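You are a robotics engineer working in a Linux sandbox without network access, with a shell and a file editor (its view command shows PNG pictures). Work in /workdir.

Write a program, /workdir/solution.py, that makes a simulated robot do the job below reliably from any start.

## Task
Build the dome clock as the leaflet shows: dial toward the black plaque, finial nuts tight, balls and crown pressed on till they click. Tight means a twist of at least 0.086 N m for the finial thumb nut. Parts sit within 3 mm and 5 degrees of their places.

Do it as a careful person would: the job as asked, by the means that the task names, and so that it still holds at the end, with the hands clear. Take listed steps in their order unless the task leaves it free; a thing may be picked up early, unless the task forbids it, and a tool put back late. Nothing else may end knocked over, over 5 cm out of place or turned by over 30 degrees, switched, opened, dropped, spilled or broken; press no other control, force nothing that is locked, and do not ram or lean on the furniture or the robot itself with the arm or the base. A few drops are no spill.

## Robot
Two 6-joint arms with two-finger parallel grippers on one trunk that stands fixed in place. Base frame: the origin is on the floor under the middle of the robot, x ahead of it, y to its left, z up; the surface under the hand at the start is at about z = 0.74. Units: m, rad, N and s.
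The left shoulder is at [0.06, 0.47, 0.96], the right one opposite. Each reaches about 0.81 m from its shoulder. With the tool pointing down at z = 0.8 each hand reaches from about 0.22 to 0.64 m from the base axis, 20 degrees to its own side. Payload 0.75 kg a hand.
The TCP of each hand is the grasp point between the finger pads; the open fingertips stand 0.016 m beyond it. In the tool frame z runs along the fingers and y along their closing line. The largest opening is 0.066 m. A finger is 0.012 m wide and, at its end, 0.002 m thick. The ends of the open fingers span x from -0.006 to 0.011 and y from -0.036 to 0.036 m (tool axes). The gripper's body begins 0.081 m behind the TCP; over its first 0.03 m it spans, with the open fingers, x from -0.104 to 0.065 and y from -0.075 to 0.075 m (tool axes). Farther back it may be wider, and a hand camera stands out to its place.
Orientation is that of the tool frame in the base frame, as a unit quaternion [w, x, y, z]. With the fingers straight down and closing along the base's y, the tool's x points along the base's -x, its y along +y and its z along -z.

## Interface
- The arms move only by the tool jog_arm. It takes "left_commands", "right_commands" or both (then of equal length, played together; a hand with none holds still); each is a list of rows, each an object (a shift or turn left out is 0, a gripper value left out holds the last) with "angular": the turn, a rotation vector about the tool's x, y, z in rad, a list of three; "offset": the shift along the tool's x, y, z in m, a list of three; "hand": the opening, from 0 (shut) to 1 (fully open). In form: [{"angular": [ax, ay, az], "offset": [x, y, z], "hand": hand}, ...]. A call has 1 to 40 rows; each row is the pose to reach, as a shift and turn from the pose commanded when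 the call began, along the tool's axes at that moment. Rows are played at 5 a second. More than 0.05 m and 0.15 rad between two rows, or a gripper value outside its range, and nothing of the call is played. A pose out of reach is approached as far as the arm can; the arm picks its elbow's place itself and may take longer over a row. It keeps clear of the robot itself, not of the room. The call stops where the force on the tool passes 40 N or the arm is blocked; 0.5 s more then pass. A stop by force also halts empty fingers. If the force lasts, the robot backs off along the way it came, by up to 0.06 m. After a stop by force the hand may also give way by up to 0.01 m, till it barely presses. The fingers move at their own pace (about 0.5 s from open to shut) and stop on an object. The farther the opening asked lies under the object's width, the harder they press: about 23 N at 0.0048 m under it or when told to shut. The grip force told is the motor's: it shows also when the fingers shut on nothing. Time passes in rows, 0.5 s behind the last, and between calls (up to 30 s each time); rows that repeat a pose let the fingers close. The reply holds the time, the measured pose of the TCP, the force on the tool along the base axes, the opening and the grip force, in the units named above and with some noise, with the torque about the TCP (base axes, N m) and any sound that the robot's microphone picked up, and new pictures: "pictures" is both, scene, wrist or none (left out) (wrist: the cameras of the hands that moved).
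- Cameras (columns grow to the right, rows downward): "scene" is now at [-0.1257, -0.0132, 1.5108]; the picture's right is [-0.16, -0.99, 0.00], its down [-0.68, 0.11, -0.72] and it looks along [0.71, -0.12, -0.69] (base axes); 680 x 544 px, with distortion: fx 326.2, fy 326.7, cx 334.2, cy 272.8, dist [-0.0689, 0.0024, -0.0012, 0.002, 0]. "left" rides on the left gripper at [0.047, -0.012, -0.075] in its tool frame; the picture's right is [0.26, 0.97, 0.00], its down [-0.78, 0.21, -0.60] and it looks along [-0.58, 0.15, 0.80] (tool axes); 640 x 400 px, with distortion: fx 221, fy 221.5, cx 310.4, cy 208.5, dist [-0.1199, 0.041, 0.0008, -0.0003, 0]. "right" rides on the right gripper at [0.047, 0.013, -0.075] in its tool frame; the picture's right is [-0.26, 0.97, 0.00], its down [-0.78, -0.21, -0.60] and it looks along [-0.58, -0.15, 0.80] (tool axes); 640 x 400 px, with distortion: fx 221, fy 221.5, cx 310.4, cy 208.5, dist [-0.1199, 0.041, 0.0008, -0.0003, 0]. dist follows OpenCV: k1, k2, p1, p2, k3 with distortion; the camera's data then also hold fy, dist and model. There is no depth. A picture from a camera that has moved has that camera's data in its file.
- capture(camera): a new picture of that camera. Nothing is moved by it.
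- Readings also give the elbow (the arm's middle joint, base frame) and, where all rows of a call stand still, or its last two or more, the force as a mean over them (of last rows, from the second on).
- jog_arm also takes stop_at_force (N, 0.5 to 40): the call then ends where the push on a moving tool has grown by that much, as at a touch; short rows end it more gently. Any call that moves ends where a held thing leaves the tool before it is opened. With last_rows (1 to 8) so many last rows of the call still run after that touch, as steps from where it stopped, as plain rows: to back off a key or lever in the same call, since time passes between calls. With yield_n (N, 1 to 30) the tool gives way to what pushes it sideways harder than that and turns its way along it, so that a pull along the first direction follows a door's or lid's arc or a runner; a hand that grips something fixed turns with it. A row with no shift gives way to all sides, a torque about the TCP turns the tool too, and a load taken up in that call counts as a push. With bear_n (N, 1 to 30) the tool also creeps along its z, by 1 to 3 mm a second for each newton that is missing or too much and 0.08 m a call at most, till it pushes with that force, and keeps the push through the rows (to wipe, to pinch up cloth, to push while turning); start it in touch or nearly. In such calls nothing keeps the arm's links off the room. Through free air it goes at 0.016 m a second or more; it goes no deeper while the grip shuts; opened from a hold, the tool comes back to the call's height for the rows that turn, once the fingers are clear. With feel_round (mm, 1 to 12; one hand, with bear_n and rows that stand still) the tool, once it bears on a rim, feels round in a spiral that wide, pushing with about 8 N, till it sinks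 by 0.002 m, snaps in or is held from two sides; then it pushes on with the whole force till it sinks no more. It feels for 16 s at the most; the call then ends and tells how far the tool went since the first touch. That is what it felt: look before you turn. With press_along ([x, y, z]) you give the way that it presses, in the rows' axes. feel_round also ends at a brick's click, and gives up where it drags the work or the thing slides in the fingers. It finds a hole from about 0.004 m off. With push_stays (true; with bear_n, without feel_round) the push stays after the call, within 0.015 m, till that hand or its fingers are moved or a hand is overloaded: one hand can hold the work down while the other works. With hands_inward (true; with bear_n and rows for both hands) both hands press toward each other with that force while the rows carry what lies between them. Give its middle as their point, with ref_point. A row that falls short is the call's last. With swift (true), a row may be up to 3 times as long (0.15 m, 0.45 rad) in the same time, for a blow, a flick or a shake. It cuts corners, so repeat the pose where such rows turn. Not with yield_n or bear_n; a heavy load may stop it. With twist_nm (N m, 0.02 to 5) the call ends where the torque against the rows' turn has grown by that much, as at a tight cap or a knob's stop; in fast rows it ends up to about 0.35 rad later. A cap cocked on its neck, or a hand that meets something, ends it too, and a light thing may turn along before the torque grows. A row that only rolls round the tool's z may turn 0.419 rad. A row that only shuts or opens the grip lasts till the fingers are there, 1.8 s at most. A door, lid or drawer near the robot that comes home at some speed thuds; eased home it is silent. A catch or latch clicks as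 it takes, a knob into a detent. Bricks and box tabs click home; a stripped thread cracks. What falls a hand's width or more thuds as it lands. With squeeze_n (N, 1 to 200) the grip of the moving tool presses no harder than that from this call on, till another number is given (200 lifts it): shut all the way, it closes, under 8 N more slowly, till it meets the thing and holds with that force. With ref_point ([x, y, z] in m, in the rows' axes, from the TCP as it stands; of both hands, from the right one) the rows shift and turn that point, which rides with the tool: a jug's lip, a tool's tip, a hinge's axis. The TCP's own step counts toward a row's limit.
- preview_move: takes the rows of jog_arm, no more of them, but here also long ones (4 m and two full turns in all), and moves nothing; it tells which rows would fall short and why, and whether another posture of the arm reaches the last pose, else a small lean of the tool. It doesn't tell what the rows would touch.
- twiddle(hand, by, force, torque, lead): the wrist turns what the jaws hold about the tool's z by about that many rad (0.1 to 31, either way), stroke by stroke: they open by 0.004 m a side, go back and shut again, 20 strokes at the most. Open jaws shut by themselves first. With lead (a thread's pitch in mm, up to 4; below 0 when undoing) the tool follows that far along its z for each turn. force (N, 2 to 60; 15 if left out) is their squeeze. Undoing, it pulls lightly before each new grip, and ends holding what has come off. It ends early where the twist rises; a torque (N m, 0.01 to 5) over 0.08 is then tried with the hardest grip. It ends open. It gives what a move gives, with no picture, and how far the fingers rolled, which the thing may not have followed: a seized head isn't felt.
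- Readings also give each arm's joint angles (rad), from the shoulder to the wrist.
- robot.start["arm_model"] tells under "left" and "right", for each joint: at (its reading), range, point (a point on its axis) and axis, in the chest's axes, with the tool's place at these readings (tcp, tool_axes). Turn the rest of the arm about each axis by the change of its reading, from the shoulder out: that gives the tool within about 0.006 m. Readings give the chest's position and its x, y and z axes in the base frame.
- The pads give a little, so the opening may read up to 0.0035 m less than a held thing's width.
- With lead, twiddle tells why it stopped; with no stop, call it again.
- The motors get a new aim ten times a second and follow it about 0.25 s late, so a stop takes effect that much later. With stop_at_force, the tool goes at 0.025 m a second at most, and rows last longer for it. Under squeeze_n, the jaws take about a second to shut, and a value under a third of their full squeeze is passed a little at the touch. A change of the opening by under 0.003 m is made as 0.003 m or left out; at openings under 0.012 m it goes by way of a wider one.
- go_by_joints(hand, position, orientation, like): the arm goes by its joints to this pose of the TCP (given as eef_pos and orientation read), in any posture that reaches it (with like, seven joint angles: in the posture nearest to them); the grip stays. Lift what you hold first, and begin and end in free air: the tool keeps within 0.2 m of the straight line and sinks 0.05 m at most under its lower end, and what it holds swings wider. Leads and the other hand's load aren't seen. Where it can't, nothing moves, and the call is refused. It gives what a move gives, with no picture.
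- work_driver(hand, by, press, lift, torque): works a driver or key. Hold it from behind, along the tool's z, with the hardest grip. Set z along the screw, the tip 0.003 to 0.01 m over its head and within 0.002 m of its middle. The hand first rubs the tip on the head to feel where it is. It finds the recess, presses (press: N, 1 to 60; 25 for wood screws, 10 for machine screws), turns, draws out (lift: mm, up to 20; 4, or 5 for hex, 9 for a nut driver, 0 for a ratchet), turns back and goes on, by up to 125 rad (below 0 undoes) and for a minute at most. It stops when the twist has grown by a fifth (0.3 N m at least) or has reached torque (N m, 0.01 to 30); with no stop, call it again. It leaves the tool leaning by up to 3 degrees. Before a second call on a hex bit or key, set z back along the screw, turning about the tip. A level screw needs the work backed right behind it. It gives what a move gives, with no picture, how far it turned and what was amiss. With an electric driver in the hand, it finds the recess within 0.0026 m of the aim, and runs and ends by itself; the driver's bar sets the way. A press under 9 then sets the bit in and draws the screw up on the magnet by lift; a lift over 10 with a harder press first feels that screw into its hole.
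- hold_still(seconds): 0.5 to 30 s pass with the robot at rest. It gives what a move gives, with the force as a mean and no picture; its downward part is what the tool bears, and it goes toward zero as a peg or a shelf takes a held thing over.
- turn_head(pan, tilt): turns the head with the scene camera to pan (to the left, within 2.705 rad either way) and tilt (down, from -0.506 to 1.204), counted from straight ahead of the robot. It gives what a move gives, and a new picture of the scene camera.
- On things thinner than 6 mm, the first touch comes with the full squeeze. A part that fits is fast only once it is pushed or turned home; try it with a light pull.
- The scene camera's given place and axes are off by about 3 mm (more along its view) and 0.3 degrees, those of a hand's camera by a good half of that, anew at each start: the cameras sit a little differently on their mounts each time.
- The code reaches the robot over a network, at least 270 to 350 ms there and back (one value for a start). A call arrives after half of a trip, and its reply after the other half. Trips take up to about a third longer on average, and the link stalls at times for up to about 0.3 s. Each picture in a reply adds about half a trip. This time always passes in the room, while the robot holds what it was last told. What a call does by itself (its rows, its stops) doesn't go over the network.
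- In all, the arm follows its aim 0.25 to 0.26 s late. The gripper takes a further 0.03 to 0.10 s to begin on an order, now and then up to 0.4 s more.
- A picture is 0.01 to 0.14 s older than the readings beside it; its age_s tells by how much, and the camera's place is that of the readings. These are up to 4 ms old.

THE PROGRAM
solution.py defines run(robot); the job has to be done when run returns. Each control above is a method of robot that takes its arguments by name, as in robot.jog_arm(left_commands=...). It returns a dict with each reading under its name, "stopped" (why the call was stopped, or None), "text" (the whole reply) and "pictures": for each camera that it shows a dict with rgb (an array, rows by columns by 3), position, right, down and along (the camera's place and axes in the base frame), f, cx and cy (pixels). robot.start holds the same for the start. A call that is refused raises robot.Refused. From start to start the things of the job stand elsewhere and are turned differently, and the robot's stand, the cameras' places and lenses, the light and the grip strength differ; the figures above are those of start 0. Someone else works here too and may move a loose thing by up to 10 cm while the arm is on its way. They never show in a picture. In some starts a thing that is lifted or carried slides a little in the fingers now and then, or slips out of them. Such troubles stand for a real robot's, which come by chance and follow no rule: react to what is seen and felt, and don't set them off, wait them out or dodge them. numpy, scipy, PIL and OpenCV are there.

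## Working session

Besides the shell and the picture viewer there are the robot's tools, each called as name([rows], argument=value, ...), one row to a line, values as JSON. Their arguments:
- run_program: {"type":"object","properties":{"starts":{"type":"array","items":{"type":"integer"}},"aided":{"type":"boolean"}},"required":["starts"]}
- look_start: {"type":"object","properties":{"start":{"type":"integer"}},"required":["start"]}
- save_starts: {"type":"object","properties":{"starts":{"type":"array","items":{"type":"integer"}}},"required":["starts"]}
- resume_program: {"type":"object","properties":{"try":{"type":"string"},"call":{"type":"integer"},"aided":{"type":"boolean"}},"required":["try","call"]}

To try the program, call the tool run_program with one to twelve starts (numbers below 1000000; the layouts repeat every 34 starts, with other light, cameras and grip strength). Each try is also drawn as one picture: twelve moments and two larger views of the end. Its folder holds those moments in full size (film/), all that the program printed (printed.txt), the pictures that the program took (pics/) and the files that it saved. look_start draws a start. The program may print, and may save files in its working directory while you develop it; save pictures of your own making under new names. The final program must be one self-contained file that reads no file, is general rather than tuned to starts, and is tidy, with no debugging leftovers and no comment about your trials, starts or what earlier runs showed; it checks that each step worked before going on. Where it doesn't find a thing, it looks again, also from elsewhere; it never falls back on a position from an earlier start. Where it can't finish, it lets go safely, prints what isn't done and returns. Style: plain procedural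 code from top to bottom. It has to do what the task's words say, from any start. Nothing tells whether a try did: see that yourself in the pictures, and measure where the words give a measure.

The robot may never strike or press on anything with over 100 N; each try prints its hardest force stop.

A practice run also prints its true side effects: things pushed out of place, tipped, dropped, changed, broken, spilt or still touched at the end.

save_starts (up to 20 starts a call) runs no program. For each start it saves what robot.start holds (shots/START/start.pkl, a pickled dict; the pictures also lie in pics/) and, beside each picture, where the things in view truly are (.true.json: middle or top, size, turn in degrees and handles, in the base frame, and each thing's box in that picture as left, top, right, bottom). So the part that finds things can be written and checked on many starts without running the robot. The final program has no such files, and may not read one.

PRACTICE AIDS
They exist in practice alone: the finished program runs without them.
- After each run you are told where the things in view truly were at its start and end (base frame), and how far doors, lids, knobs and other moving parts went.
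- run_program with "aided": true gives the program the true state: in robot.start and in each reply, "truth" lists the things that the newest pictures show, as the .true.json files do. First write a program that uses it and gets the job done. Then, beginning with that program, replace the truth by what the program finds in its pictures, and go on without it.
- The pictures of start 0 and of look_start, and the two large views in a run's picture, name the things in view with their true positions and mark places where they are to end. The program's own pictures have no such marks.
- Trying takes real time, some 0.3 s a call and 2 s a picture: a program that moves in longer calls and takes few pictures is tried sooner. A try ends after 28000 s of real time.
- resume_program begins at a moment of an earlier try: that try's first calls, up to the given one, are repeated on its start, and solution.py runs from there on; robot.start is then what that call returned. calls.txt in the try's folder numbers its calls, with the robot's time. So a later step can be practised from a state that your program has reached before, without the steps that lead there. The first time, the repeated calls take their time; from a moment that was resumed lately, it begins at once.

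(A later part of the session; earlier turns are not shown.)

run_program(starts=[348,362,366,369,373,340,341,342,343,345,346,347], aided=true)

```text
start 348: the program ran to its end; ended at 2548 s after 1415 calls; force stops 0; side effects: none; picture: runs/039_start348/film.png
truly, at the start (base frame, m): clock base middle [0.497, 0.106, 0.796], turned -41.0 degrees; pendulum middle [0.556, 0.366, 0.772], turned -99.0 degrees; clock pillar middle [0.4, 0.5, 0.783], turned -90.0 degrees; clock pillar middle [0.4, 0.444, 0.783], turned -90.0 degrees; clock platform middle [0.458, 0.465, 0.766], turned -90.0 degrees; clock movement middle [0.287, 0.031, 0.776], turned 37.0 degrees; glass dome middle [0.465, -0.253, 0.851], turned -159.0 degrees; pendulum ball middle [0.43, 0.27, 0.749], turned 83.0 degrees; pendulum ball middle [0.531, 0.264, 0.749], turned -111.0 degrees; pendulum ball middle [0.297, 0.191, 0.749], turned -143.0 degrees; pendulum ball middle [0.266, 0.491, 0.749], turned 123.0 degrees; finial thumb nut middle [0.466, -0.092, 0.748], turned -163.0 degrees; finial thumb nut middle [0.225, -0.088, 0.748], turned -72.0 degrees; clock crown middle [0.327, -0.219, 0.748], turned -122.0 degrees; crown block middle [0.31, -0.14, 0.749], turned -90.0 degrees; clock parts board middle [0.4, 0.415, 0.751], turned -90.0 degrees
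truly, at the end (base frame, m): clock base middle [0.326, 0.003, 0.796], turned -59.0 degrees; pendulum middle [0.327, 0.003, 0.8], turned -148.0 degrees; clock pillar middle [0.353, -0.039, 0.803], turned -180.0 degrees; clock pillar middle [0.302, 0.045, 0.803], turned -179.0 degrees; clock platform middle [0.327, 0.003, 0.844], turned -60.0 degrees; clock movement middle [0.326, 0.003, 0.878], turned -60.0 degrees; glass dome middle [0.327, 0.005, 0.871], turned -113.0 degrees; pendulum ball middle [0.321, -0.021, 0.796], turned 58.0 degrees; pendulum ball middle [0.303, 0.009, 0.796], turned -135.0 degrees; pendulum ball middle [0.333, 0.028, 0.796], turned -5.0 degrees; pendulum ball middle [0.351, -0.002, 0.796], turned -121.0 degrees; finial thumb nut middle [0.302, 0.045, 0.856], turned -53.0 degrees; finial thumb nut middle [0.352, -0.038, 0.856], turned 134.0 degrees; clock crown middle [0.328, 0.004, 0.922], turned -99.0 degrees; clock parts board middle [0.4, 0.415, 0.751], turned -90.0 degrees
!! 164 At the pendulum: the pendulum slipped from the fingers.
!! 987 At the nuts: the nut slipped from the fingers.
calls 1412 sim 2548 real 2363

start 362: the program ran to its end; ended at 2214 s after 1248 calls; force stops 0; side effects: none; picture: runs/039_start362/film.png
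truly, at the start (base frame, m): clock base middle [0.525, 0.079, 0.796], turned 91.0 degrees; pendulum middle [0.51, 0.515, 0.772], turned -116.0 degrees; clock pillar middle [0.462, 0.379, 0.783], turned -86.0 degrees; clock pillar middle [0.466, 0.323, 0.783], turned -86.0 degrees; clock platform middle [0.522, 0.348, 0.766], turned -86.0 degrees; clock movement middle [0.299, -0.097, 0.776], turned -72.0 degrees; glass dome middle [0.525, -0.3, 0.851], turned -119.0 degrees; pendulum ball middle [0.277, 0.262, 0.749], turned 18.0 degrees; pendulum ball middle [0.307, 0.127, 0.749], turned -35.0 degrees; pendulum ball middle [0.23, 0.12, 0.749], turned -25.0 degrees; pendulum ball middle [0.379, -0.11, 0.749], turned 75.0 degrees; finial thumb nut middle [0.553, -0.162, 0.748], turned 5.0 degrees; finial thumb nut middle [0.344, -0.026, 0.748], turned -12.0 degrees; clock crown middle [0.448, -0.044, 0.748], turned 111.0 degrees; crown block middle [0.31, -0.24, 0.749], turned -90.0 degrees; clock parts board middle [0.468, 0.294, 0.751], turned -86.0 degrees
truly, at the end (base frame, m): clock base middle [0.376, -0.006, 0.796], turned 90.0 degrees; pendulum middle [0.374, -0.006, 0.8], turned -178.0 degrees; clock pillar middle [0.375, -0.054, 0.803], turned 122.0 degrees; clock pillar middle [0.374, 0.042, 0.803], turned -131.0 degrees; clock platform middle [0.375, -0.006, 0.844], turned -90.0 degrees; clock movement middle [0.377, -0.005, 0.878], turned 89.0 degrees; glass dome middle [0.374, -0.005, 0.871], turned -74.0 degrees; pendulum ball middle [0.393, -0.023, 0.796], turned -103.0 degrees; pendulum ball middle [0.391, 0.013, 0.796], turned 107.0 degrees; pendulum ball middle [0.356, 0.011, 0.796], turned 158.0 degrees; pendulum ball middle [0.357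, -0.024, 0.796], turned -27.0 degrees; finial thumb nut middle [0.374, 0.043, 0.856], turned -99.0 degrees; finial thumb nut middle [0.375, -0.055, 0.856], turned 173.0 degrees; clock crown middle [0.375, -0.005, 0.922], turned 124.0 degrees; crown block middle [0.31, -0.24, 0.749], turned -90.0 degrees
calls 1244 sim 2214 real 2072

start 366: the program ran to its end; ended at 2085 s after 1145 calls; force stops 0; side effects: none; picture: runs/039_start366/film.png
truly, at the start (base frame, m): clock base middle [0.572, 0.181, 0.796], turned -16.0 degrees; pendulum middle [0.367, 0.211, 0.772], turned -113.0 degrees; clock pillar middle [0.45, 0.5, 0.783], turned -90.0 degrees; clock pillar middle [0.45, 0.444, 0.783], turned -90.0 degrees; clock platform middle [0.508, 0.465, 0.766], turned -90.0 degrees; clock movement middle [0.335, 0.012, 0.776], turned 158.0 degrees; glass dome middle [0.628, -0.136, 0.851], turned -161.0 degrees; pendulum ball middle [0.316, 0.504, 0.749], turned -31.0 degrees; pendulum ball middle [0.663, 0.328, 0.749], turned 180.0 degrees; pendulum ball middle [0.306, 0.29, 0.749], turned -5.0 degrees; pendulum ball middle [0.576, 0.401, 0.749], turned 161.0 degrees; finial thumb nut middle [0.297, 0.195, 0.748], turned -7.0 degrees; finial thumb nut middle [0.389, -0.264, 0.748], turned -84.0 degrees; clock crown middle [0.309, 0.112, 0.748], turned -132.0 degrees; crown block middle [0.36, -0.14, 0.749], turned -90.0 degrees; clock parts board middle [0.45, 0.415, 0.751], turned -90.0 degrees
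truly, at the end (base frame, m): clock base middle [0.338, -0.008, 0.796], turned -82.0 degrees; pendulum middle [0.339, -0.009, 0.8], turned -172.0 degrees; clock pillar middle [0.346, -0.056, 0.803], turned -173.0 degrees; clock pillar middle [0.332, 0.04, 0.803], turned -141.0 degrees; clock platform middle [0.339, -0.008, 0.844], turned 97.0 degrees; clock movement middle [0.337, -0.008, 0.878], turned -83.0 degrees; glass dome middle [0.341, -0.008, 0.871], turned -123.0 degrees; pendulum ball middle [0.354, 0.011, 0.796], turned 169.0 degrees; pendulum ball middle [0.319, 0.006, 0.796], turned -118.0 degrees; pendulum ball middle [0.324, -0.029, 0.796], turned 138.0 degrees; finial thumb nut middle [0.332, 0.04, 0.856], turned 161.0 degrees; finial thumb nut middle [0.346, -0.057, 0.856], turned -117.0 degrees; clock crown middle [0.339, -0.008, 0.922], turned 138.0 degrees; clock parts board middle [0.45, 0.416, 0.751], turned -90.0 degrees
!! 816 At the nuts: the nut is not where it was.
calls 1144 sim 2085 real 1938

start 369: the program ran to its end; ended at 847 s after 407 calls; force stops 0; side effects: none; picture: runs/039_start369/film.png
truly, at the start (base frame, m): clock base middle [0.318, 0.016, 0.796], turned -80.0 degrees; pendulum middle [0.569, 0.225, 0.772], turned -27.0 degrees; clock pillar middle [0.407, 0.4, 0.783], turned -94.0 degrees; clock pillar middle [0.403, 0.345, 0.783], turned -94.0 degrees; clock platform middle [0.462, 0.361, 0.766], turned -94.0 degrees; clock movement middle [0.267, -0.157, 0.776], turned -3.0 degrees; glass dome middle [0.525, -0.314, 0.851], turned 59.0 degrees; pendulum ball middle [0.553, 0.321, 0.749], turned 120.0 degrees; pendulum ball middle [0.57, 0.11, 0.749], turned 117.0 degrees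; pendulum ball middle [0.249, 0.169, 0.749], turned -124.0 degrees; pendulum ball middle [0.499, 0.0, 0.749], turned -4.0 degrees; finial thumb nut middle [0.389, -0.221, 0.748], turned 103.0 degrees; finial thumb nut middle [0.488, -0.119, 0.748], turned -78.0 degrees; clock crown middle [0.444, -0.096, 0.748], turned -113.0 degrees; clock parts board middle [0.401, 0.316, 0.751], turned -94.0 degrees; crown block middle [0.31, -0.24, 0.749], turned -90.0 degrees
truly, at the end (base frame, m): clock base middle [0.319, 0.016, 0.796], turned -82.0 degrees; pendulum middle [0.32, 0.016, 0.8], turned -111.0 degrees; clock pillar middle [0.407, 0.4, 0.783], turned -94.0 degrees; clock pillar middle [0.403, 0.345, 0.783], turned -94.0 degrees; clock platform middle [0.462, 0.361, 0.766], turned -94.0 degrees; clock movement middle [0.267, -0.157, 0.776], turned -3.0 degrees; glass dome middle [0.525, -0.314, 0.851], turned 59.0 degrees; pendulum ball middle [0.553, 0.321, 0.749], turned 120.0 degrees; pendulum ball middle [0.57, 0.11, 0.749], turned 117.0 degrees; pendulum ball middle [0.297, 0.006, 0.796], turned 112.0 degrees; pendulum ball middle [0.343, 0.027, 0.797], turned 90.0 degrees; finial thumb nut middle [0.389, -0.221, 0.748], turned 103.0 degrees; clock crown middle [0.444, -0.096, 0.748], turned -113.0 degrees; crown block middle [0.31, -0.24, 0.749], turned -90.0 degrees; clock parts board middle [0.401, 0.316, 0.751], turned -94.0 degrees; leaflet middle [0.721, 0.165, 0.873], turned -89.0 degrees
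!! 294 At the balls: the pendulum doesn't show on the base as it should.
!! 322 At the balls: the pendulum doesn't show on the base as it should.
!! 350 At the balls: the pendulum doesn't show on the base as it should.
!! 378 At the balls: the pendulum doesn't show on the base as it should.
!! 406 At the balls: the pendulum doesn't show on the base as it should.
FAILED at the balls
calls 406 sim 847 real 911

start 373: the program ran to its end; ended at 3042 s after 1623 calls; force stops 0; side effects: none; picture: runs/039_start373/film.png
truly, at the start (base frame, m): clock base middle [0.432, 0.041, 0.796], turned 5.0 degrees; pendulum middle [0.54, 0.323, 0.772], turned 17.0 degrees; clock pillar middle [0.391, 0.482, 0.783], turned -112.0 degrees; clock pillar middle [0.369, 0.43, 0.783], turned -112.0 degrees; clock platform middle [0.431, 0.428, 0.766], turned -112.0 degrees; clock movement middle [0.359, -0.11, 0.776], turned 108.0 degrees; glass dome middle [0.502, -0.305, 0.851], turned 65.0 degrees; pendulum ball middle [0.357, 0.288, 0.757], turned 37.0 degrees; pendulum ball middle [0.318, 0.035, 0.749], turned -124.0 degrees; pendulum ball middle [0.232, 0.031, 0.749], turned 4.0 degrees; pendulum ball middle [0.304, 0.126, 0.749], turned 33.0 degrees; finial thumb nut middle [0.507, -0.149, 0.748], turned -142.0 degrees; finial thumb nut middle [0.395, 0.163, 0.748], turned -135.0 degrees; clock crown middle [0.361, -0.27, 0.748], turned 158.0 degrees; crown block middle [0.31, -0.19, 0.749], turned -90.0 degrees; clock parts board middle [0.358, 0.404, 0.751], turned -112.0 degrees
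truly, at the end (base frame, m): clock base middle [0.308, 0.017, 0.796], turned 68.0 degrees; pendulum middle [0.307, 0.017, 0.8], turned -22.0 degrees; clock pillar middle [0.289, -0.028, 0.803], turned 150.0 degrees; clock pillar middle [0.325, 0.063, 0.803], turned -135.0 degrees; clock platform middle [0.307, 0.018, 0.844], turned 68.0 degrees; clock movement middle [0.308, 0.017, 0.878], turned 68.0 degrees; glass dome middle [0.308, 0.018, 0.871], turned 103.0 degrees; pendulum ball middle [0.284, 0.007, 0.796], turned -111.0 degrees; pendulum ball middle [0.317, -0.006, 0.796], turned -149.0 degrees; pendulum ball middle [0.33, 0.027, 0.796], turned -105.0 degrees; pendulum ball middle [0.297, 0.04, 0.796], turned 129.0 degrees; finial thumb nut middle [0.289, -0.028, 0.856], turned -82.0 degrees; finial thumb nut middle [0.325, 0.063, 0.856], turned 135.0 degrees; clock crown middle [0.307, 0.018, 0.922], turned -91.0 degrees; clock parts board middle [0.358, 0.404, 0.751], turned -112.0 degrees
!! 79 At placing the base: the ball slipped from the fingers.
!! 542 At the balls: the ball slipped from the fingers.
!! 1321 At the nuts: the fingers have lost the nut.
calls 1621 sim 3042 real 2731

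start 340: the program ran to its end; ended at 3511 s after 1898 calls; force stops 0; side effects: none; picture: runs/039_start340/film.png
truly, at the start (base frame, m): clock base middle [0.615, -0.067, 0.796], turned 2.0 degrees; pendulum middle [0.465, 0.044, 0.772], turned 25.0 degrees; clock pillar middle [0.45, 0.317, 0.783], turned -98.0 degrees; clock pillar middle [0.442, 0.261, 0.783], turned -98.0 degrees; clock platform middle [0.502, 0.274, 0.766], turned -98.0 degrees; clock movement middle [0.441, -0.118, 0.776], turned 53.0 degrees; glass dome middle [0.626, -0.333, 0.851], turned -145.0 degrees; pendulum ball middle [0.503, -0.105, 0.749], turned 106.0 degrees; pendulum ball middle [0.363, 0.02, 0.749], turned -75.0 degrees; pendulum ball middle [0.63, 0.115, 0.749], turned 76.0 degrees; pendulum ball middle [0.609, 0.351, 0.749], turned 34.0 degrees; finial thumb nut middle [0.431, -0.213, 0.748], turned -145.0 degrees; finial thumb nut middle [0.354, -0.051, 0.748], turned -8.0 degrees; clock crown middle [0.366, -0.146, 0.748], turned 83.0 degrees; clock parts board middle [0.438, 0.233, 0.751], turned -98.0 degrees; crown block middle [0.41, -0.34, 0.749], turned -90.0 degrees
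truly, at the end (base frame, m): clock base middle [0.371, 0.0, 0.796], turned -86.0 degrees; pendulum middle [0.371, 0.0, 0.8], turned 4.0 degrees; clock pillar middle [0.375, -0.049, 0.803], turned -34.0 degrees; clock pillar middle [0.368, 0.049, 0.803], turned -126.0 degrees; clock platform middle [0.371, 0.0, 0.844], turned -86.0 degrees; clock movement middle [0.37, 0.001, 0.878], turned -86.0 degrees; glass dome middle [0.372, 0.001, 0.871], turned -97.0 degrees; pendulum ball middle [0.388, 0.019, 0.796], turned 79.0 degrees; pendulum ball middle [0.355, -0.019, 0.796], turned -42.0 degrees; pendulum ball middle [0.352, 0.016, 0.796], turned 99.0 degrees; finial thumb nut middle [0.375, -0.049, 0.856], turned 172.0 degrees; finial thumb nut middle [0.368, 0.048, 0.856], turned -129.0 degrees; clock crown middle [0.372, 0.001, 0.922], turned -144.0 degrees; crown block middle [0.41, -0.34, 0.749], turned -90.0 degrees
!! 64 At placing the base: the movement is not where it was.
!! 83 At placing the base: the movement slipped from the fingers.
!! 963 At the pillars: the pillar doesn't go on.
!! 1197 At the pillars: the pillar doesn't go on.
!! 1509 At the nuts: the nut slipped from the fingers.
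!! 1732 At the movement: the fingers didn't shut on the movement.
calls 1897 sim 3511 real 3239

start 341: the program ran to its end; ended at 2304 s after 1281 calls; force stops 0; side effects: none; picture: runs/039_start341/film.png
truly, at the start (base frame, m): clock base middle [0.501, -0.049, 0.796], turned -168.0 degrees; pendulum middle [0.336, -0.001, 0.772], turned -47.0 degrees; clock pillar middle [0.5, 0.318, 0.783], turned -93.0 degrees; clock pillar middle [0.497, 0.262, 0.783], turned -93.0 degrees; clock platform middle [0.556, 0.28, 0.766], turned -93.0 degrees; clock movement middle [0.344, -0.17, 0.776], turned 43.0 degrees; glass dome middle [0.541, -0.409, 0.851], turned 131.0 degrees; pendulum ball middle [0.366, 0.313, 0.749], turned -112.0 degrees; pendulum ball middle [0.238, 0.099, 0.749], turned 43.0 degrees; pendulum ball middle [0.295, 0.172, 0.749], turned 121.0 degrees; pendulum ball middle [0.278, 0.386, 0.749], turned 13.0 degrees; finial thumb nut middle [0.307, -0.234, 0.748], turned 159.0 degrees; finial thumb nut middle [0.457, -0.23, 0.748], turned 128.0 degrees; clock crown middle [0.398, -0.315, 0.748], turned 7.0 degrees; crown block middle [0.31, -0.29, 0.749], turned -90.0 degrees; clock parts board middle [0.496, 0.233, 0.751], turned -93.0 degrees
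truly, at the end (base frame, m): clock base middle [0.286, 0.013, 0.796], turned -129.0 degrees; pendulum middle [0.287, 0.013, 0.8], turned -40.0 degrees; clock pillar middle [0.255, -0.026, 0.803], turned -138.0 degrees; clock pillar middle [0.317, 0.05, 0.803], turned -119.0 degrees; clock platform middle [0.286, 0.012, 0.844], turned -129.0 degrees; clock movement middle [0.285, 0.014, 0.878], turned -129.0 degrees; glass dome middle [0.288, 0.012, 0.871], turned -164.0 degrees; pendulum ball middle [0.311, 0.015, 0.796], turned 103.0 degrees; pendulum ball middle [0.289, -0.012, 0.796], turned -130.0 degrees; pendulum ball middle [0.284, 0.038, 0.796], turned 177.0 degrees; pendulum ball middle [0.262, 0.01, 0.796], turned -146.0 degrees; finial thumb nut middle [0.256, -0.026, 0.856], turned -100.0 degrees; finial thumb nut middle [0.317, 0.05, 0.856], turned -74.0 degrees; clock crown middle [0.287, 0.012, 0.922], turned -170.0 degrees; crown block middle [0.31, -0.29, 0.749], turned -90.0 degrees
calls 1279 sim 2304 real 2123

start 342: the program ran to its end; ended at 2270 s after 1217 calls; force stops 0; side effects: none; picture: runs/039_start342/film.png
truly, at the start (base frame, m): clock base middle [0.573, 0.013, 0.796], turned 131.0 degrees; pendulum middle [0.489, 0.494, 0.772], turned 24.0 degrees; clock pillar middle [0.433, 0.341, 0.783], turned -92.0 degrees; clock pillar middle [0.431, 0.285, 0.783], turned -92.0 degrees; clock platform middle [0.49, 0.303, 0.766], turned -92.0 degrees; clock movement middle [0.325, -0.011, 0.776], turned -83.0 degrees; glass dome middle [0.638, -0.314, 0.851], turned 58.0 degrees; pendulum ball middle [0.621, 0.339, 0.749], turned 52.0 degrees; pendulum ball middle [0.582, 0.23, 0.749], turned -117.0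 degrees; pendulum ball middle [0.368, 0.073, 0.749], turned 67.0 degrees; pendulum ball middle [0.407, -0.061, 0.749], turned 57.0 degrees; finial thumb nut middle [0.427, -0.01, 0.748], turned 160.0 degrees; finial thumb nut middle [0.577, -0.157, 0.748], turned 99.0 degrees; clock crown middle [0.368, -0.319, 0.748], turned 33.0 degrees; crown block middle [0.41, -0.24, 0.749], turned -90.0 degrees; clock parts board middle [0.43, 0.256, 0.751], turned -92.0 degrees
truly, at the end (base frame, m): clock base middle [0.379, 0.002, 0.796], turned 83.0 degrees; pendulum middle [0.378, 0.002, 0.8], turned -7.0 degrees; clock pillar middle [0.372, -0.046, 0.803], turned -27.0 degrees; clock pillar middle [0.385, 0.05, 0.803], turned -125.0 degrees; clock platform middle [0.378, 0.002, 0.844], turned -97.0 degrees; clock movement middle [0.379, 0.002, 0.878], turned 82.0 degrees; glass dome middle [0.378, 0.001, 0.871], turned 95.0 degrees; pendulum ball middle [0.363, 0.022, 0.796], turned -14.0 degrees; pendulum ball middle [0.398, 0.017, 0.796], turned 179.0 degrees; pendulum ball middle [0.394, -0.018, 0.796], turned -104.0 degrees; pendulum ball middle [0.359, -0.013, 0.796], turned -29.0 degrees; finial thumb nut middle [0.384, 0.05, 0.856], turned 125.0 degrees; finial thumb nut middle [0.372, -0.047, 0.856], turned -156.0 degrees; clock crown middle [0.377, 0.002, 0.922], turned -97.0 degrees
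calls 1212 sim 2270 real 2073

start 343: the program ran to its end; ended at 1993 s after 1091 calls; force stops 0; side effects: none; picture: runs/039_start343/film.png
truly, at the start (base frame, m): clock base middle [0.344, -0.008, 0.796], turned 99.0 degrees; pendulum middle [0.304, 0.488, 0.772], turned -58.0 degrees; clock pillar middle [0.355, 0.371, 0.783], turned -92.0 degrees; clock pillar middle [0.353, 0.315, 0.783], turned -92.0 degrees; clock platform middle [0.412, 0.334, 0.766], turned -92.0 degrees; clock movement middle [0.485, 0.021, 0.776], turned -16.0 degrees; glass dome middle [0.422, -0.354, 0.851], turned -18.0 degrees; pendulum ball middle [0.276, 0.25, 0.757], turned 72.0 degrees; pendulum ball middle [0.235, 0.422, 0.749], turned 3.0 degrees; pendulum ball middle [0.397, 0.17, 0.757], turned 122.0 degrees; pendulum ball middle [0.542, 0.082, 0.749], turned 52.0 degrees; finial thumb nut middle [0.222, 0.048, 0.748], turned -48.0 degrees; finial thumb nut middle [0.25, -0.361, 0.748], turned 88.0 degrees; clock crown middle [0.341, -0.218, 0.748], turned 36.0 degrees; clock parts board middle [0.352, 0.286, 0.751], turned -92.0 degrees; crown block middle [0.26, -0.24, 0.749], turned -90.0 degrees
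truly, at the end (base frame, m): clock base middle [0.34, -0.009, 0.796], turned 92.0 degrees; pendulum middle [0.34, -0.009, 0.8], turned -178.0 degrees; clock pillar middle [0.341, -0.058, 0.803], turned 180.0 degrees; clock pillar middle [0.338, 0.04, 0.803], turned -150.0 degrees; clock platform middle [0.339, -0.009, 0.844], turned 92.0 degrees; clock movement middle [0.341, -0.008, 0.878], turned 92.0 degrees; glass dome middle [0.339, -0.008, 0.871], turned 14.0 degrees; pendulum ball middle [0.322, -0.027, 0.796], turned -152.0 degrees; pendulum ball middle [0.357, 0.009, 0.796], turned -4.0 degrees; pendulum ball middle [0.321, 0.008, 0.796], turned -129.0 degrees; finial thumb nut middle [0.341, -0.058, 0.856], turned -67.0 degrees; finial thumb nut middle [0.338, 0.04, 0.856], turned -92.0 degrees; clock crown middle [0.339, -0.008, 0.922], turned -92.0 degrees; crown block middle [0.26, -0.24, 0.749], turned -90.0 degrees; clock parts board middle [0.352, 0.286, 0.751], turned -91.0 degrees
calls 1089 sim 1993 real 1879

start 345: the program ran to its end; ended at 335 s after 153 calls; force stops 0; side effects: none; picture: runs/039_start345/film.png
truly, at the start (base frame, m): clock base middle [0.528, -0.096, 0.796], turned -90.0 degrees; pendulum middle [0.64, 0.065, 0.772], turned -57.0 degrees; clock pillar middle [0.5, 0.3, 0.783], turned -90.0 degrees; clock pillar middle [0.5, 0.244, 0.783], turned -90.0 degrees; clock platform middle [0.558, 0.265, 0.766], turned -90.0 degrees; clock movement middle [0.673, -0.171, 0.776], turned 145.0 degrees; glass dome middle [0.574, -0.317, 0.851], turned -62.0 degrees; pendulum ball middle [0.36, 0.138, 0.749], turned -135.0 degrees; pendulum ball middle [0.479, 0.056, 0.749], turned 159.0 degrees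; pendulum ball middle [0.525, 0.174, 0.757], turned -151.0 degrees; pendulum ball middle [0.675, 0.217, 0.749], turned 22.0 degrees; finial thumb nut middle [0.405, -0.133, 0.748], turned 173.0 degrees; finial thumb nut middle [0.347, -0.278, 0.748], turned 20.0 degrees; clock crown middle [0.361, -0.202, 0.748], turned -57.0 degrees; crown block middle [0.41, -0.34, 0.749], turned -90.0 degrees
truly, at the end (base frame, m): clock base middle [0.378, -0.01, 0.796], turned -77.0 degrees; pendulum middle [0.666, 0.163, 0.768], turned -47.0 degrees; clock pillar middle [0.5, 0.3, 0.783], turned -90.0 degrees; clock pillar middle [0.5, 0.244, 0.783], turned -90.0 degrees; clock platform middle [0.558, 0.265, 0.766], turned -90.0 degrees; clock movement middle [0.673, -0.171, 0.776], turned 145.0 degrees; glass dome middle [0.574, -0.317, 0.851], turned -62.0 degrees; pendulum ball middle [0.36, 0.138, 0.749], turned -135.0 degrees; pendulum ball middle [0.479, 0.056, 0.749], turned 159.0 degrees; pendulum ball middle [0.525, 0.174, 0.757], turned -151.0 degrees; pendulum ball middle [0.675, 0.217, 0.749], turned 22.0 degrees; finial thumb nut middle [0.322, -0.141, 0.748], turned -42.0 degrees; finial thumb nut middle [0.347, -0.278, 0.748], turned 20.0 degrees; clock crown middle [0.361, -0.202, 0.748], turned -57.0 degrees; crown block middle [0.41, -0.34, 0.749], turned -90.0 degrees
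!! 146 At the pendulum: no hand can bring the pendulum to its place.
!! 150 At the pendulum: no hand can bring the pendulum to its place.
!! 151 At the pendulum: no hand can bring the pendulum to its place.
!! 152 At the pendulum: no hand can bring the pendulum to its place.
!! 153 At the pendulum: no hand can bring the pendulum to its place.
FAILED at the pendulum
calls 153 sim 334 real 458

start 346: the program ran to its end; ended at 1533 s after 813 calls; force stops 0; side effects: none; picture: runs/039_start346/film.png
truly, at the start (base frame, m): clock base middle [0.493, -0.025, 0.796], turned 178.0 degrees; pendulum middle [0.601, 0.135, 0.772], turned -113.0 degrees; clock pillar middle [0.45, 0.3, 0.783], turned -96.0 degrees; clock pillar middle [0.444, 0.244, 0.783], turned -96.0 degrees; clock platform middle [0.504, 0.259, 0.766], turned -96.0 degrees; clock movement middle [0.412, -0.157, 0.776], turned -179.0 degrees; glass dome middle [0.504, -0.293, 0.851], turned -135.0 degrees; pendulum ball middle [0.62, 0.316, 0.749], turned -47.0 degrees; pendulum ball middle [0.626, 0.207, 0.749], turned 126.0 degrees; pendulum ball middle [0.428, 0.391, 0.749], turned -52.0 degrees; pendulum ball middle [0.387, 0.178, 0.757], turned -29.0 degrees; finial thumb nut middle [0.301, -0.089, 0.748], turned -99.0 degrees; finial thumb nut middle [0.372, 0.052, 0.748], turned -128.0 degrees; clock crown middle [0.342, -0.151, 0.748], turned 178.0 degrees; crown block middle [0.36, -0.29, 0.749], turned -90.0 degrees; clock parts board middle [0.441, 0.215, 0.751], turned -96.0 degrees
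truly, at the end (base frame, m): clock base middle [0.322, 0.008, 0.796], turned -122.0 degrees; pendulum middle [0.323, 0.007, 0.8], turned -124.0 degrees; clock pillar middle [0.465, 0.066, 0.748], turned 60.0 degrees; clock pillar middle [0.349, 0.049, 0.803], turned -136.0 degrees; clock platform middle [0.504, 0.259, 0.766], turned -96.0 degrees; clock movement middle [0.412, -0.157, 0.776], turned -179.0 degrees; glass dome middle [0.504, -0.293, 0.851], turned -135.0 degrees; pendulum ball middle [0.318, 0.032, 0.796], turned -64.0 degrees; pendulum ball middle [0.298, 0.003, 0.796], turned 134.0 degrees; pendulum ball middle [0.347, 0.012, 0.796], turned 34.0 degrees; pendulum ball middle [0.327, -0.017, 0.796], turned 96.0 degrees; finial thumb nut middle [0.272, -0.132, 0.748], turned -45.0 degrees; finial thumb nut middle [0.282, 0.163, 0.748], turned 26.0 degrees; clock crown middle [0.342, -0.151, 0.748], turned 178.0 degrees; crown block middle [0.36, -0.29, 0.749], turned -90.0 degrees; clock parts board middle [0.441, 0.215, 0.751], turned -96.0 degrees
!! 327 At the balls: the ball slipped from the fingers.
!! 751 At the pillars: the pillar slipped from the fingers.
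!! 770 At the pillars: no hand can bring the pillar to its place.
!! 784 At the pillars: no hand can bring the pillar to its place.
!! 798 At the pillars: no hand can bring the pillar to its place.
!! 812 At the pillars: no hand can bring the pillar to its place.
FAILED at the pillars
calls 812 sim 1533 real 1481

start 347: the program ran to its end; ended at 1888 s after 1084 calls; force stops 0; side effects: none; picture: runs/039_start347/film.png
truly, at the start (base frame, m): clock base middle [0.513, -0.002, 0.796], turned -175.0 degrees; pendulum middle [0.365, 0.142, 0.772], turned -180.0 degrees; clock pillar middle [0.5, 0.485, 0.783], turned -90.0 degrees; clock pillar middle [0.5, 0.429, 0.783], turned -90.0 degrees; clock platform middle [0.558, 0.45, 0.766], turned -90.0 degrees; clock movement middle [0.376, -0.062, 0.776], turned -128.0 degrees; glass dome middle [0.48, -0.242, 0.851], turned -15.0 degrees; pendulum ball middle [0.487, 0.286, 0.757], turned 178.0 degrees; pendulum ball middle [0.312, 0.229, 0.749], turned 60.0 degrees; pendulum ball middle [0.254, 0.403, 0.749], turned 140.0 degrees; pendulum ball middle [0.258, 0.354, 0.749], turned 4.0 degrees; finial thumb nut middle [0.44, 0.243, 0.748], turned 100.0 degrees; finial thumb nut middle [0.284, -0.077, 0.748], turned -22.0 degrees; clock crown middle [0.389, 0.055, 0.748], turned -30.0 degrees; clock parts board middle [0.501, 0.4, 0.751], turned -90.0 degrees; crown block middle [0.31, -0.19, 0.749], turned -90.0 degrees
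truly, at the end (base frame, m): clock base middle [0.297, 0.035, 0.796], turned -157.0 degrees; pendulum middle [0.297, 0.035, 0.8], turned -157.0 degrees; clock pillar middle [0.342, 0.053, 0.803], turned -141.0 degrees; clock pillar middle [0.253, 0.015, 0.803], turned -142.0 degrees; clock platform middle [0.298, 0.034, 0.844], turned -157.0 degrees; clock movement middle [0.297, 0.037, 0.878], turned -156.0 degrees; glass dome middle [0.297, 0.036, 0.871], turned 22.0 degrees; pendulum ball middle [0.32, 0.025, 0.796], turned 78.0 degrees; pendulum ball middle [0.274, 0.044, 0.796], turned -22.0 degrees; pendulum ball middle [0.288, 0.011, 0.796], turned -1.0 degrees; pendulum ball middle [0.306, 0.058, 0.796], turned -151.0 degrees; finial thumb nut middle [0.342, 0.053, 0.856], turned 40.0 degrees; finial thumb nut middle [0.252, 0.015, 0.856], turned -89.0 degrees; clock crown middle [0.297, 0.035, 0.922], turned -163.0 degrees
calls 1083 sim 1888 real 1744
```

```bash
cd /workdir; cat dev/lg.py; cat dev/v.py; python dev/lg.py 039_start369 225 325 s | cut -c1-200 | head -120
```

```text
"""lg.py run [from] [to] [T] [s]: compact log (s: steps only)"""
import sys,re,glob
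a=int(sys.argv[2]) if len(sys.argv)>2 else 0; b=int(sys.argv[3]) if len(sys.argv)>3 else 99999; n=0; out=[]; steps='s' in sys.argv[4:]
for l in open(glob.glob(f'/workdir/runs/{sys.argv[1]}*/log.txt')[0]):
    m=re.match(r' *(\d+) +[\d./]+ (\w+) ',l)
    if m: n=int(m.group(1))
    if not a<=n<=b: continue
    if steps and (m and not re.search(r"\['|stop",l) or l.startswith(('< notice','< lower','< align','< measure_held True','> bring','> preview','> leave'))): continue
    l=re.sub(r", 'press_along': \[[^]]*\]","",l.rstrip()); l=re.sub(r' T\[[^]]*\]','',l) if 'T' not in sys.argv[4:] else l; l=l.replace("{'pictures': 'wrist'}",'pic').replace('jog_ar','j'); l=re.sub(r' +',' ',l)
    l=re.sub(r' [\d.]+/\d+ ',' ',l); l=re.sub(r' g[\d.]+','',l) if 'g' not in sys.argv[4:] else l
    if l.startswith('<') and out and not steps: out[-1]+=' '+l
    else: out.append((f'{n} ' if steps and not m else '')+l)
print('\n'.join(x[:(700 if 'CHECKP' in x and 'c' in sys.argv[4:] else 30 if 'CHECKP' in x else 300)] for x in out))
"""v.py run n1,n2,... [half mm] [thing|tcp] [size]: rectified crops with the believed outlines"""
import sys; sys.path.insert(0,'/workdir/dev')
from H import *
R=replies(sys.argv[1]); ns=[int(x) for x in sys.argv[2].split(',')]; half=float(sys.argv[3])/1000 if len(sys.argv)>3 else 0; what=sys.argv[4] if len(sys.argv)>4 else 'tcp'; size=int(sys.argv[5]) if len(sys.argv)>5 else 400
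ims=[]; ns=[next(m for m in sorted(R) if m>=n and R[m].get('pictures') and 'scene' not in R[m]['pictures']) for n in ns]
for n in ns:
    v=view_at(R,n); items=[(b,p) for k,w,p in v['things'].values() for b,st in KINDS[k]['features'] if carry(inverse(v['pose'])@p,b['middle'])[2]>0.02]
    if not half:
        ims.append(overlay(v,items,box=(0,0)+v['rgb'].shape[1::-1],zoom=1)); continue
    c=carry(v['tool'],[.003,0,float(what[3:] or 12)/1000]) if what.startswith('tcp') else carry(v['things'][what][2],KINDS[v['things'][what][0]]['solid']['middle'])
    up=None if abs(unit(c-v['pose'][:3,3])[2])<.8 else -v['tool'][:3,0]
    ims.append(show(v,c,half,items,size,up=up,gain=1.3,step=6))
sheet(ims,min(len(ims),(1280//ims[0].size[0])),'/workdir/tmp/v.png',ns)
242 > let_down left [333.4 8.4 809.7]y158.5t140.3 0.0060 -0.0017
249 < let_down False miss [-2.5 -1. -1.4] short -1.7 q3 1.68
252 < find_turn 1 [318.7 21.3 768.8]y-79.0t5.0
254 > let_down left [334.2 9.7 810. ]y161.1t140.3 0.0060 -0.0021
262 < let_down True miss [-3.3 -4.9 1.3] short -2.1 q3 1.66
265 > press_on ball 1 0.0187 0
280 < press_on False
280 > examine pendulum 0.7679
288 < find_turn 0 [318.9 21.3 768.9]y-110.7t2.5
291 < find_turn 0 [319.1 21. 768.9]y-110.6t0.6
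294 < find_turn 0 [319.4 20.4 768.4]y-110.6t0.2
294 !! 294 At the balls: the pendulum doesn't show on the base as it should.
294 > stand_back
296 > take_stock
298 > settle_base 1.0472
309 < find_rods base:l [318.7 21.2 740.7]y-81.1t0.3
309 > search [1]
309 > examine pendulum 0.7679
316 < find_turn 0 [319.2 21. 768.6]y-111.8t1.5
319 < find_turn 0 [319. 20.9 768.7]y-110.6t0.3
322 < find_turn 0 [318.8 20.9 768.5]y-110.0t2.0
322 !! 322 At the balls: the pendulum doesn't show on the base as it should.
322 > stand_back
324 > take_stock
```

```bash
cd /workdir; python dev/lg.py 039_start369 150 294 s | cut -c1-200 | head -70; python dev/v.py 039_start369 240,251,283,286,289,293 45 pendulum 420
```

```text
151 > let_down left [296.1 35.7 809.8]y175.2t150.0 0.0060 -0.0005
158 < let_down True miss [ 0.6 -1.6 2.3] short -0.5 q3 1.66
161 > press_on ball 3 0.0187 0
 176 j3 L [298.4 32.6 819.4] F[-2.5, 0.6, 27.7] w0.0 ['heard: snap']
178 < press_on True
178 > examine pendulum 0.7679
184 < find_turn 2 [318.3 21.4 768.6]y-81.5t4.2
184 < examine [318.3 21.4 768.6]y-81.5t4.2
184 > examine_ball ball 1
188 < ball_pose None 0.00
191 < ball_pose None 0.00
194 < ball_pose [498.7 5.2 740. ]y0.0t0.0 0.12
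199 < ball_pose [498.8 5.2 740. ]y0.0t0.0 0.17
206 < ball_pose [498.7 5.2 740. ]y0.0t0.0 0.13
211 < ball_pose [498.6 5.3 740. ]y0.0t0.0 0.14
214 < ball_pose [498.7 5.3 740. ]y0.0t0.0 0.16
217 < ball_pose [498.7 5.3 740. ]y0.0t0.0 0.20
217 < examine_ball ball 1:l [498.6 5.3 739.8]y-0.0t0.0
217 > seat_part ball 1 pendulum [24] 0.0060 0.0750
220 > take ball 1 <l c1.7 lean40 lean40>
242 > let_down left [333.4 8.4 809.7]y158.5t140.3 0.0060 -0.0017
249 < let_down False miss [-2.5 -1. -1.4] short -1.7 q3 1.68
252 < find_turn 1 [318.7 21.3 768.8]y-79.0t5.0
254 > let_down left [334.2 9.7 810. ]y161.1t140.3 0.0060 -0.0021
262 < let_down True miss [-3.3 -4.9 1.3] short -2.1 q3 1.66
265 > press_on ball 1 0.0187 0
280 < press_on False
280 > examine pendulum 0.7679
288 < find_turn 0 [318.9 21.3 768.9]y-110.7t2.5
291 < find_turn 0 [319.1 21. 768.9]y-110.6t0.6
294 < find_turn 0 [319.4 20.4 768.4]y-110.6t0.2
294 !! 294 At the balls: the pendulum doesn't show on the base as it should.
294 > stand_back
```

View /workdir/tmp/v.png

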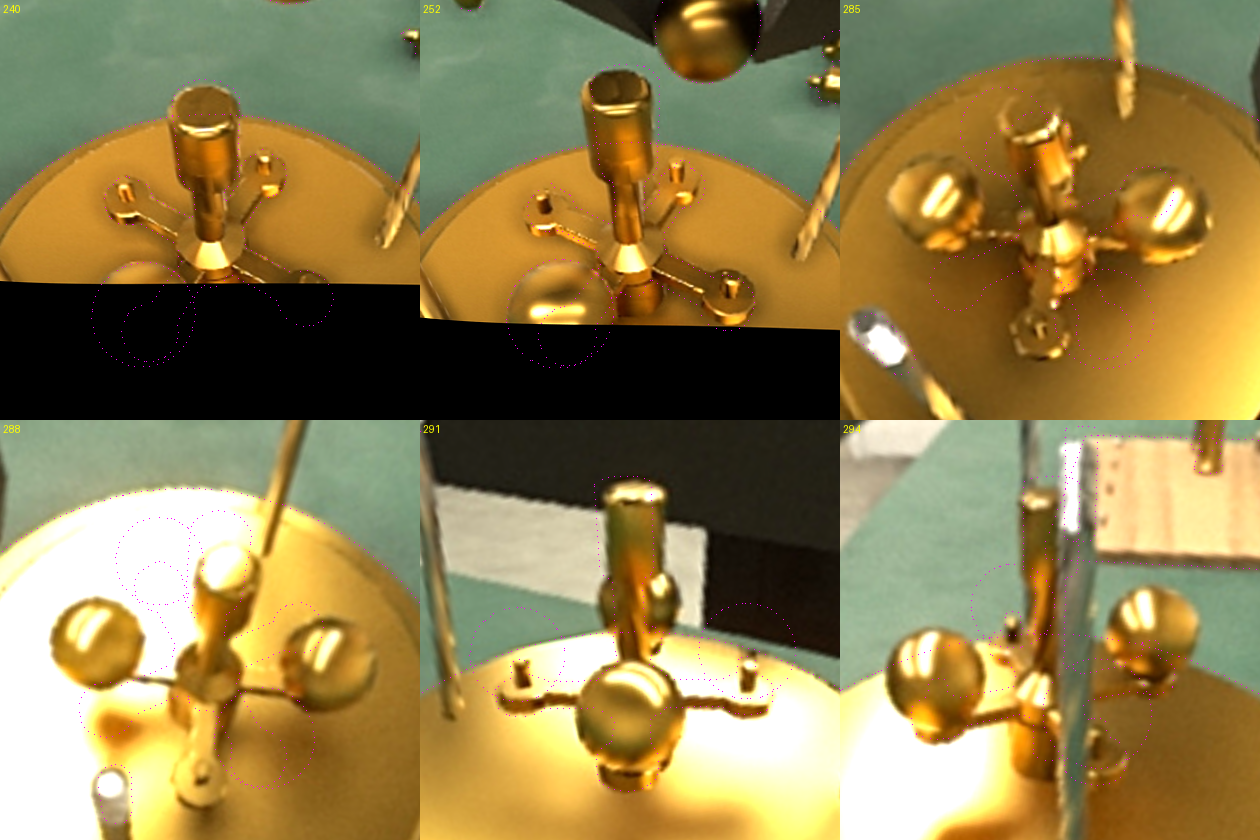

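```bash
cd /workdir; python dev/lg.py 039_start369 253 281 | cut -c1-200; echo; python dev/lg.py 039_start345 100 153 s | cut -c1-200 | head -40; echo;  python dev/lg.py 039_start346 725 785 s | cut -c1-200 | head -40
```

```text
 253 j3 L [334.6 12.6 846. ] F[0.9, 0.5, -3.0] w19.2
 254 j2 L [335.1 8. 839.3] F[-2.0, 4.7, 1.0] w19.2
> let_down left [334.2 9.7 810. ]y161.1t140.3 0.0060 -0.0021
 255 j3 L [334.9 4.9 835.2] F[0.2, -0.4, 1.1] w19.2
 256 j2 L [334. 7. 829.8] F[0.6, 1.0, 1.1] w19.2
 257 j2 L [334.3 7.6 823.8] F[1.0, -0.5, 2.0] w19.2 < lower True miss [ -0.1 1.9 -13.7]
 258 j2 L [334. 8.2 818.9] F[0.1, -1.5, 0.7] w19.2
 259 j2 L [334. 9.3 813.9] F[0.5, 0.6, 0.8] w19.2
 260 j2 L [334.2 9.6 811.9] F[0.5, 0.2, 1.6] w19.2 < lower True miss [-0. -0.2 -1.8]
 261 j3 L [337.2 14.4 809.3] F[5.0, -3.6, 3.4] w19.2
 262 j3 L [337.5 14.1 808.7] F[2.7, -2.7, 5.1] w19.2 < let_down True miss [-3.3 -4.9 1.3] short -2.1 q3 1.66
> leave <l c1.7 lean40 lean40>
 263 j2 L [333.3 16.7 801.9] F[0.3, -0.3, 1.5] w29.1
 264 j4 L [329.2 20.2 809.8] F[-1.9, -0.9, -2.4] w29.1
 265 j6 L [332.1 20.3 873.5] F[-1.1, -0.2, -2.3] w29.2
> press_on ball 1 0.0187 0
 266 j2 L [333.1 20.2 874.6] F[-0.5, 0.5, -2.6] w0.0
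 267 go_by_0 L [341.5 10. 872.6] F[-3.7, 6.4, -0.5] w0.0
 268 j2 L [341.3 8.9 853.9] F[-1.0, 1.4, 1.3] w0.0
 269 j2 L [341.9 8.1 843.2] F[0.1, -1.7, 0.4] w0.0
 270 j3 L [341.6 8.7 835.8] F[0.5, -1.4, 2.4] w0.0
 271 j2 L [341.3 9.1 831.1] F[-0.2, -0.7, 1.2] w0.0
 272 j2 L [341.3 8.9 826. ] F[-0.4, -0.2, 0.7] w0.0 < lower True miss [ 0.1 -0.4 -2.5]
 273 j2 L [341.5 8.5 824.6] F[0.6, -1.8, 2.2] w0.0
 274 j2 L [341.5 8.4 820.9] F[1.2, -0.5, 1.6] w0.0 < lower True miss [-0.1 0.1 2.6]
 275 j3 L [341.4 8.4 819.7] F[-2.2, 1.8, 4.8] w0.0
 276 j3 L [342.2 8.4 818.9] F[0.1, -0.7, 8.8] w0.0
 277 j3 L [342.4 6.8 817.4] F[0.8, -1.9, 11.5] w0.0
 278 j3 L [335.8 15.6 795.4] F[-0.8, 1.0, 2.3] w0.0
 279 j4 L [335.8 16.3 806.7] F[-0.3, 0.2, -2.3] w0.0
 280 j4 L [335.3 16.8 843.2] F[0.1, 0.0, -1.8] w0.0 < press_on False
> examine pendulum 0.7679
 281 j2 L [338.5 17.7 845.9] F[-0.8, 0.4, -2.3] w66.0

101 < refit True [ 313.6 -152.5 748. ]y-161.7t90.0
101 > drag <r c0.3 lean15>
123 > settle_base 0.6981
134 < find_rods base:l [379.3 -10.6 740.6]y-76.6t0.1
134 > check_front base
136 < front_evidence 0.69
140 < front_evidence 0.69
143 < front_evidence 0.69
146 < front_evidence 1.28
146 < check_front base:l [379.3 -10.5 740.5]y-76.7t0.1
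146 CHECKPOINT 1 146 | base:l 
146 ## the pendulum
146 > seat_part pendulum base [4] 0.0115 0.1000
146 !! 146 At the pendulum: no hand can bring the pendulum to its place.
146 > stand_back
148 > take_stock
150 > search [1]
150 > seat_part pendulum base [4] 0.0115 0.1000
150 !! 150 At the pendulum: no hand can bring the pendulum to its place.
150 > stand_back
150 > take_stock
151 > search [1]
151 > seat_part pendulum base [4] 0.0115 0.1000
151 !! 151 At the pendulum: no hand can bring the pendulum to its place.
151 > stand_back
151 > take_stock
152 > search [1]
152 > seat_part pendulum base [4] 0.0115 0.1000
152 !! 152 At the pendulum: no hand can bring the pendulum to its place.
152 > stand_back
152 > take_stock
153 > search [1]
153 > seat_part pendulum base [4] 0.0115 0.1000
153 !! 153 At the pendulum: no hand can bring the pendulum to its place.
153 FAILED at the pendulum
153 CHECKPOINT fail 153 | base
153 calls 153 sim 334 real 458

730 < let_down True miss [ 1.3 -1.6 -1.1] short 0.1 q3 1.59
733 > seat_part pillar 1 base [24] 0.0850 0.1250
736 > take pillar 1 <l c0.3 lean15 lean15>
738 < refit True [450.4 298.5 748. ]y0.0t0.0
741 < refit True [450.4 298.5 748. ]y0.0t0.0
 751 go_by_0 L [390.5 62.3 962.4] F[6.1, -1.7, 0.9] w0.0 stopped (left hand): the held thing left the tool; the commanded pose is now the measured one ['heard: thud', 'stopped (left hand): the held th
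751 !! 751 At the pillars: the pillar slipped from the fingers.
751 > stand_back
754 > take_stock
756 > settle_base 1.0472
767 < find_rods base:l [322. 6.4 740.3]y-122.4t0.2
767 > search [1]
767 < find pillar 1:l [496.2 45.6 748.5]y-176.2t90.0
770 < find pillar 1:l [495.2 47.7 748.5]y164.0t90.0
770 > seat_part pillar 1 base [24] 0.0850 0.1250
770 !! 770 At the pillars: no hand can bring the pillar to its place.
770 > stand_back
772 > take_stock
774 > settle_base 1.0472
784 < find_rods base:l [322.2 6.6 740.4]y-122.1t0.3
784 > search [1]
784 > seat_part pillar 1 base [24] 0.0850 0.1250
784 !! 784 At the pillars: no hand can bring the pillar to its place.
784 > stand_back
```

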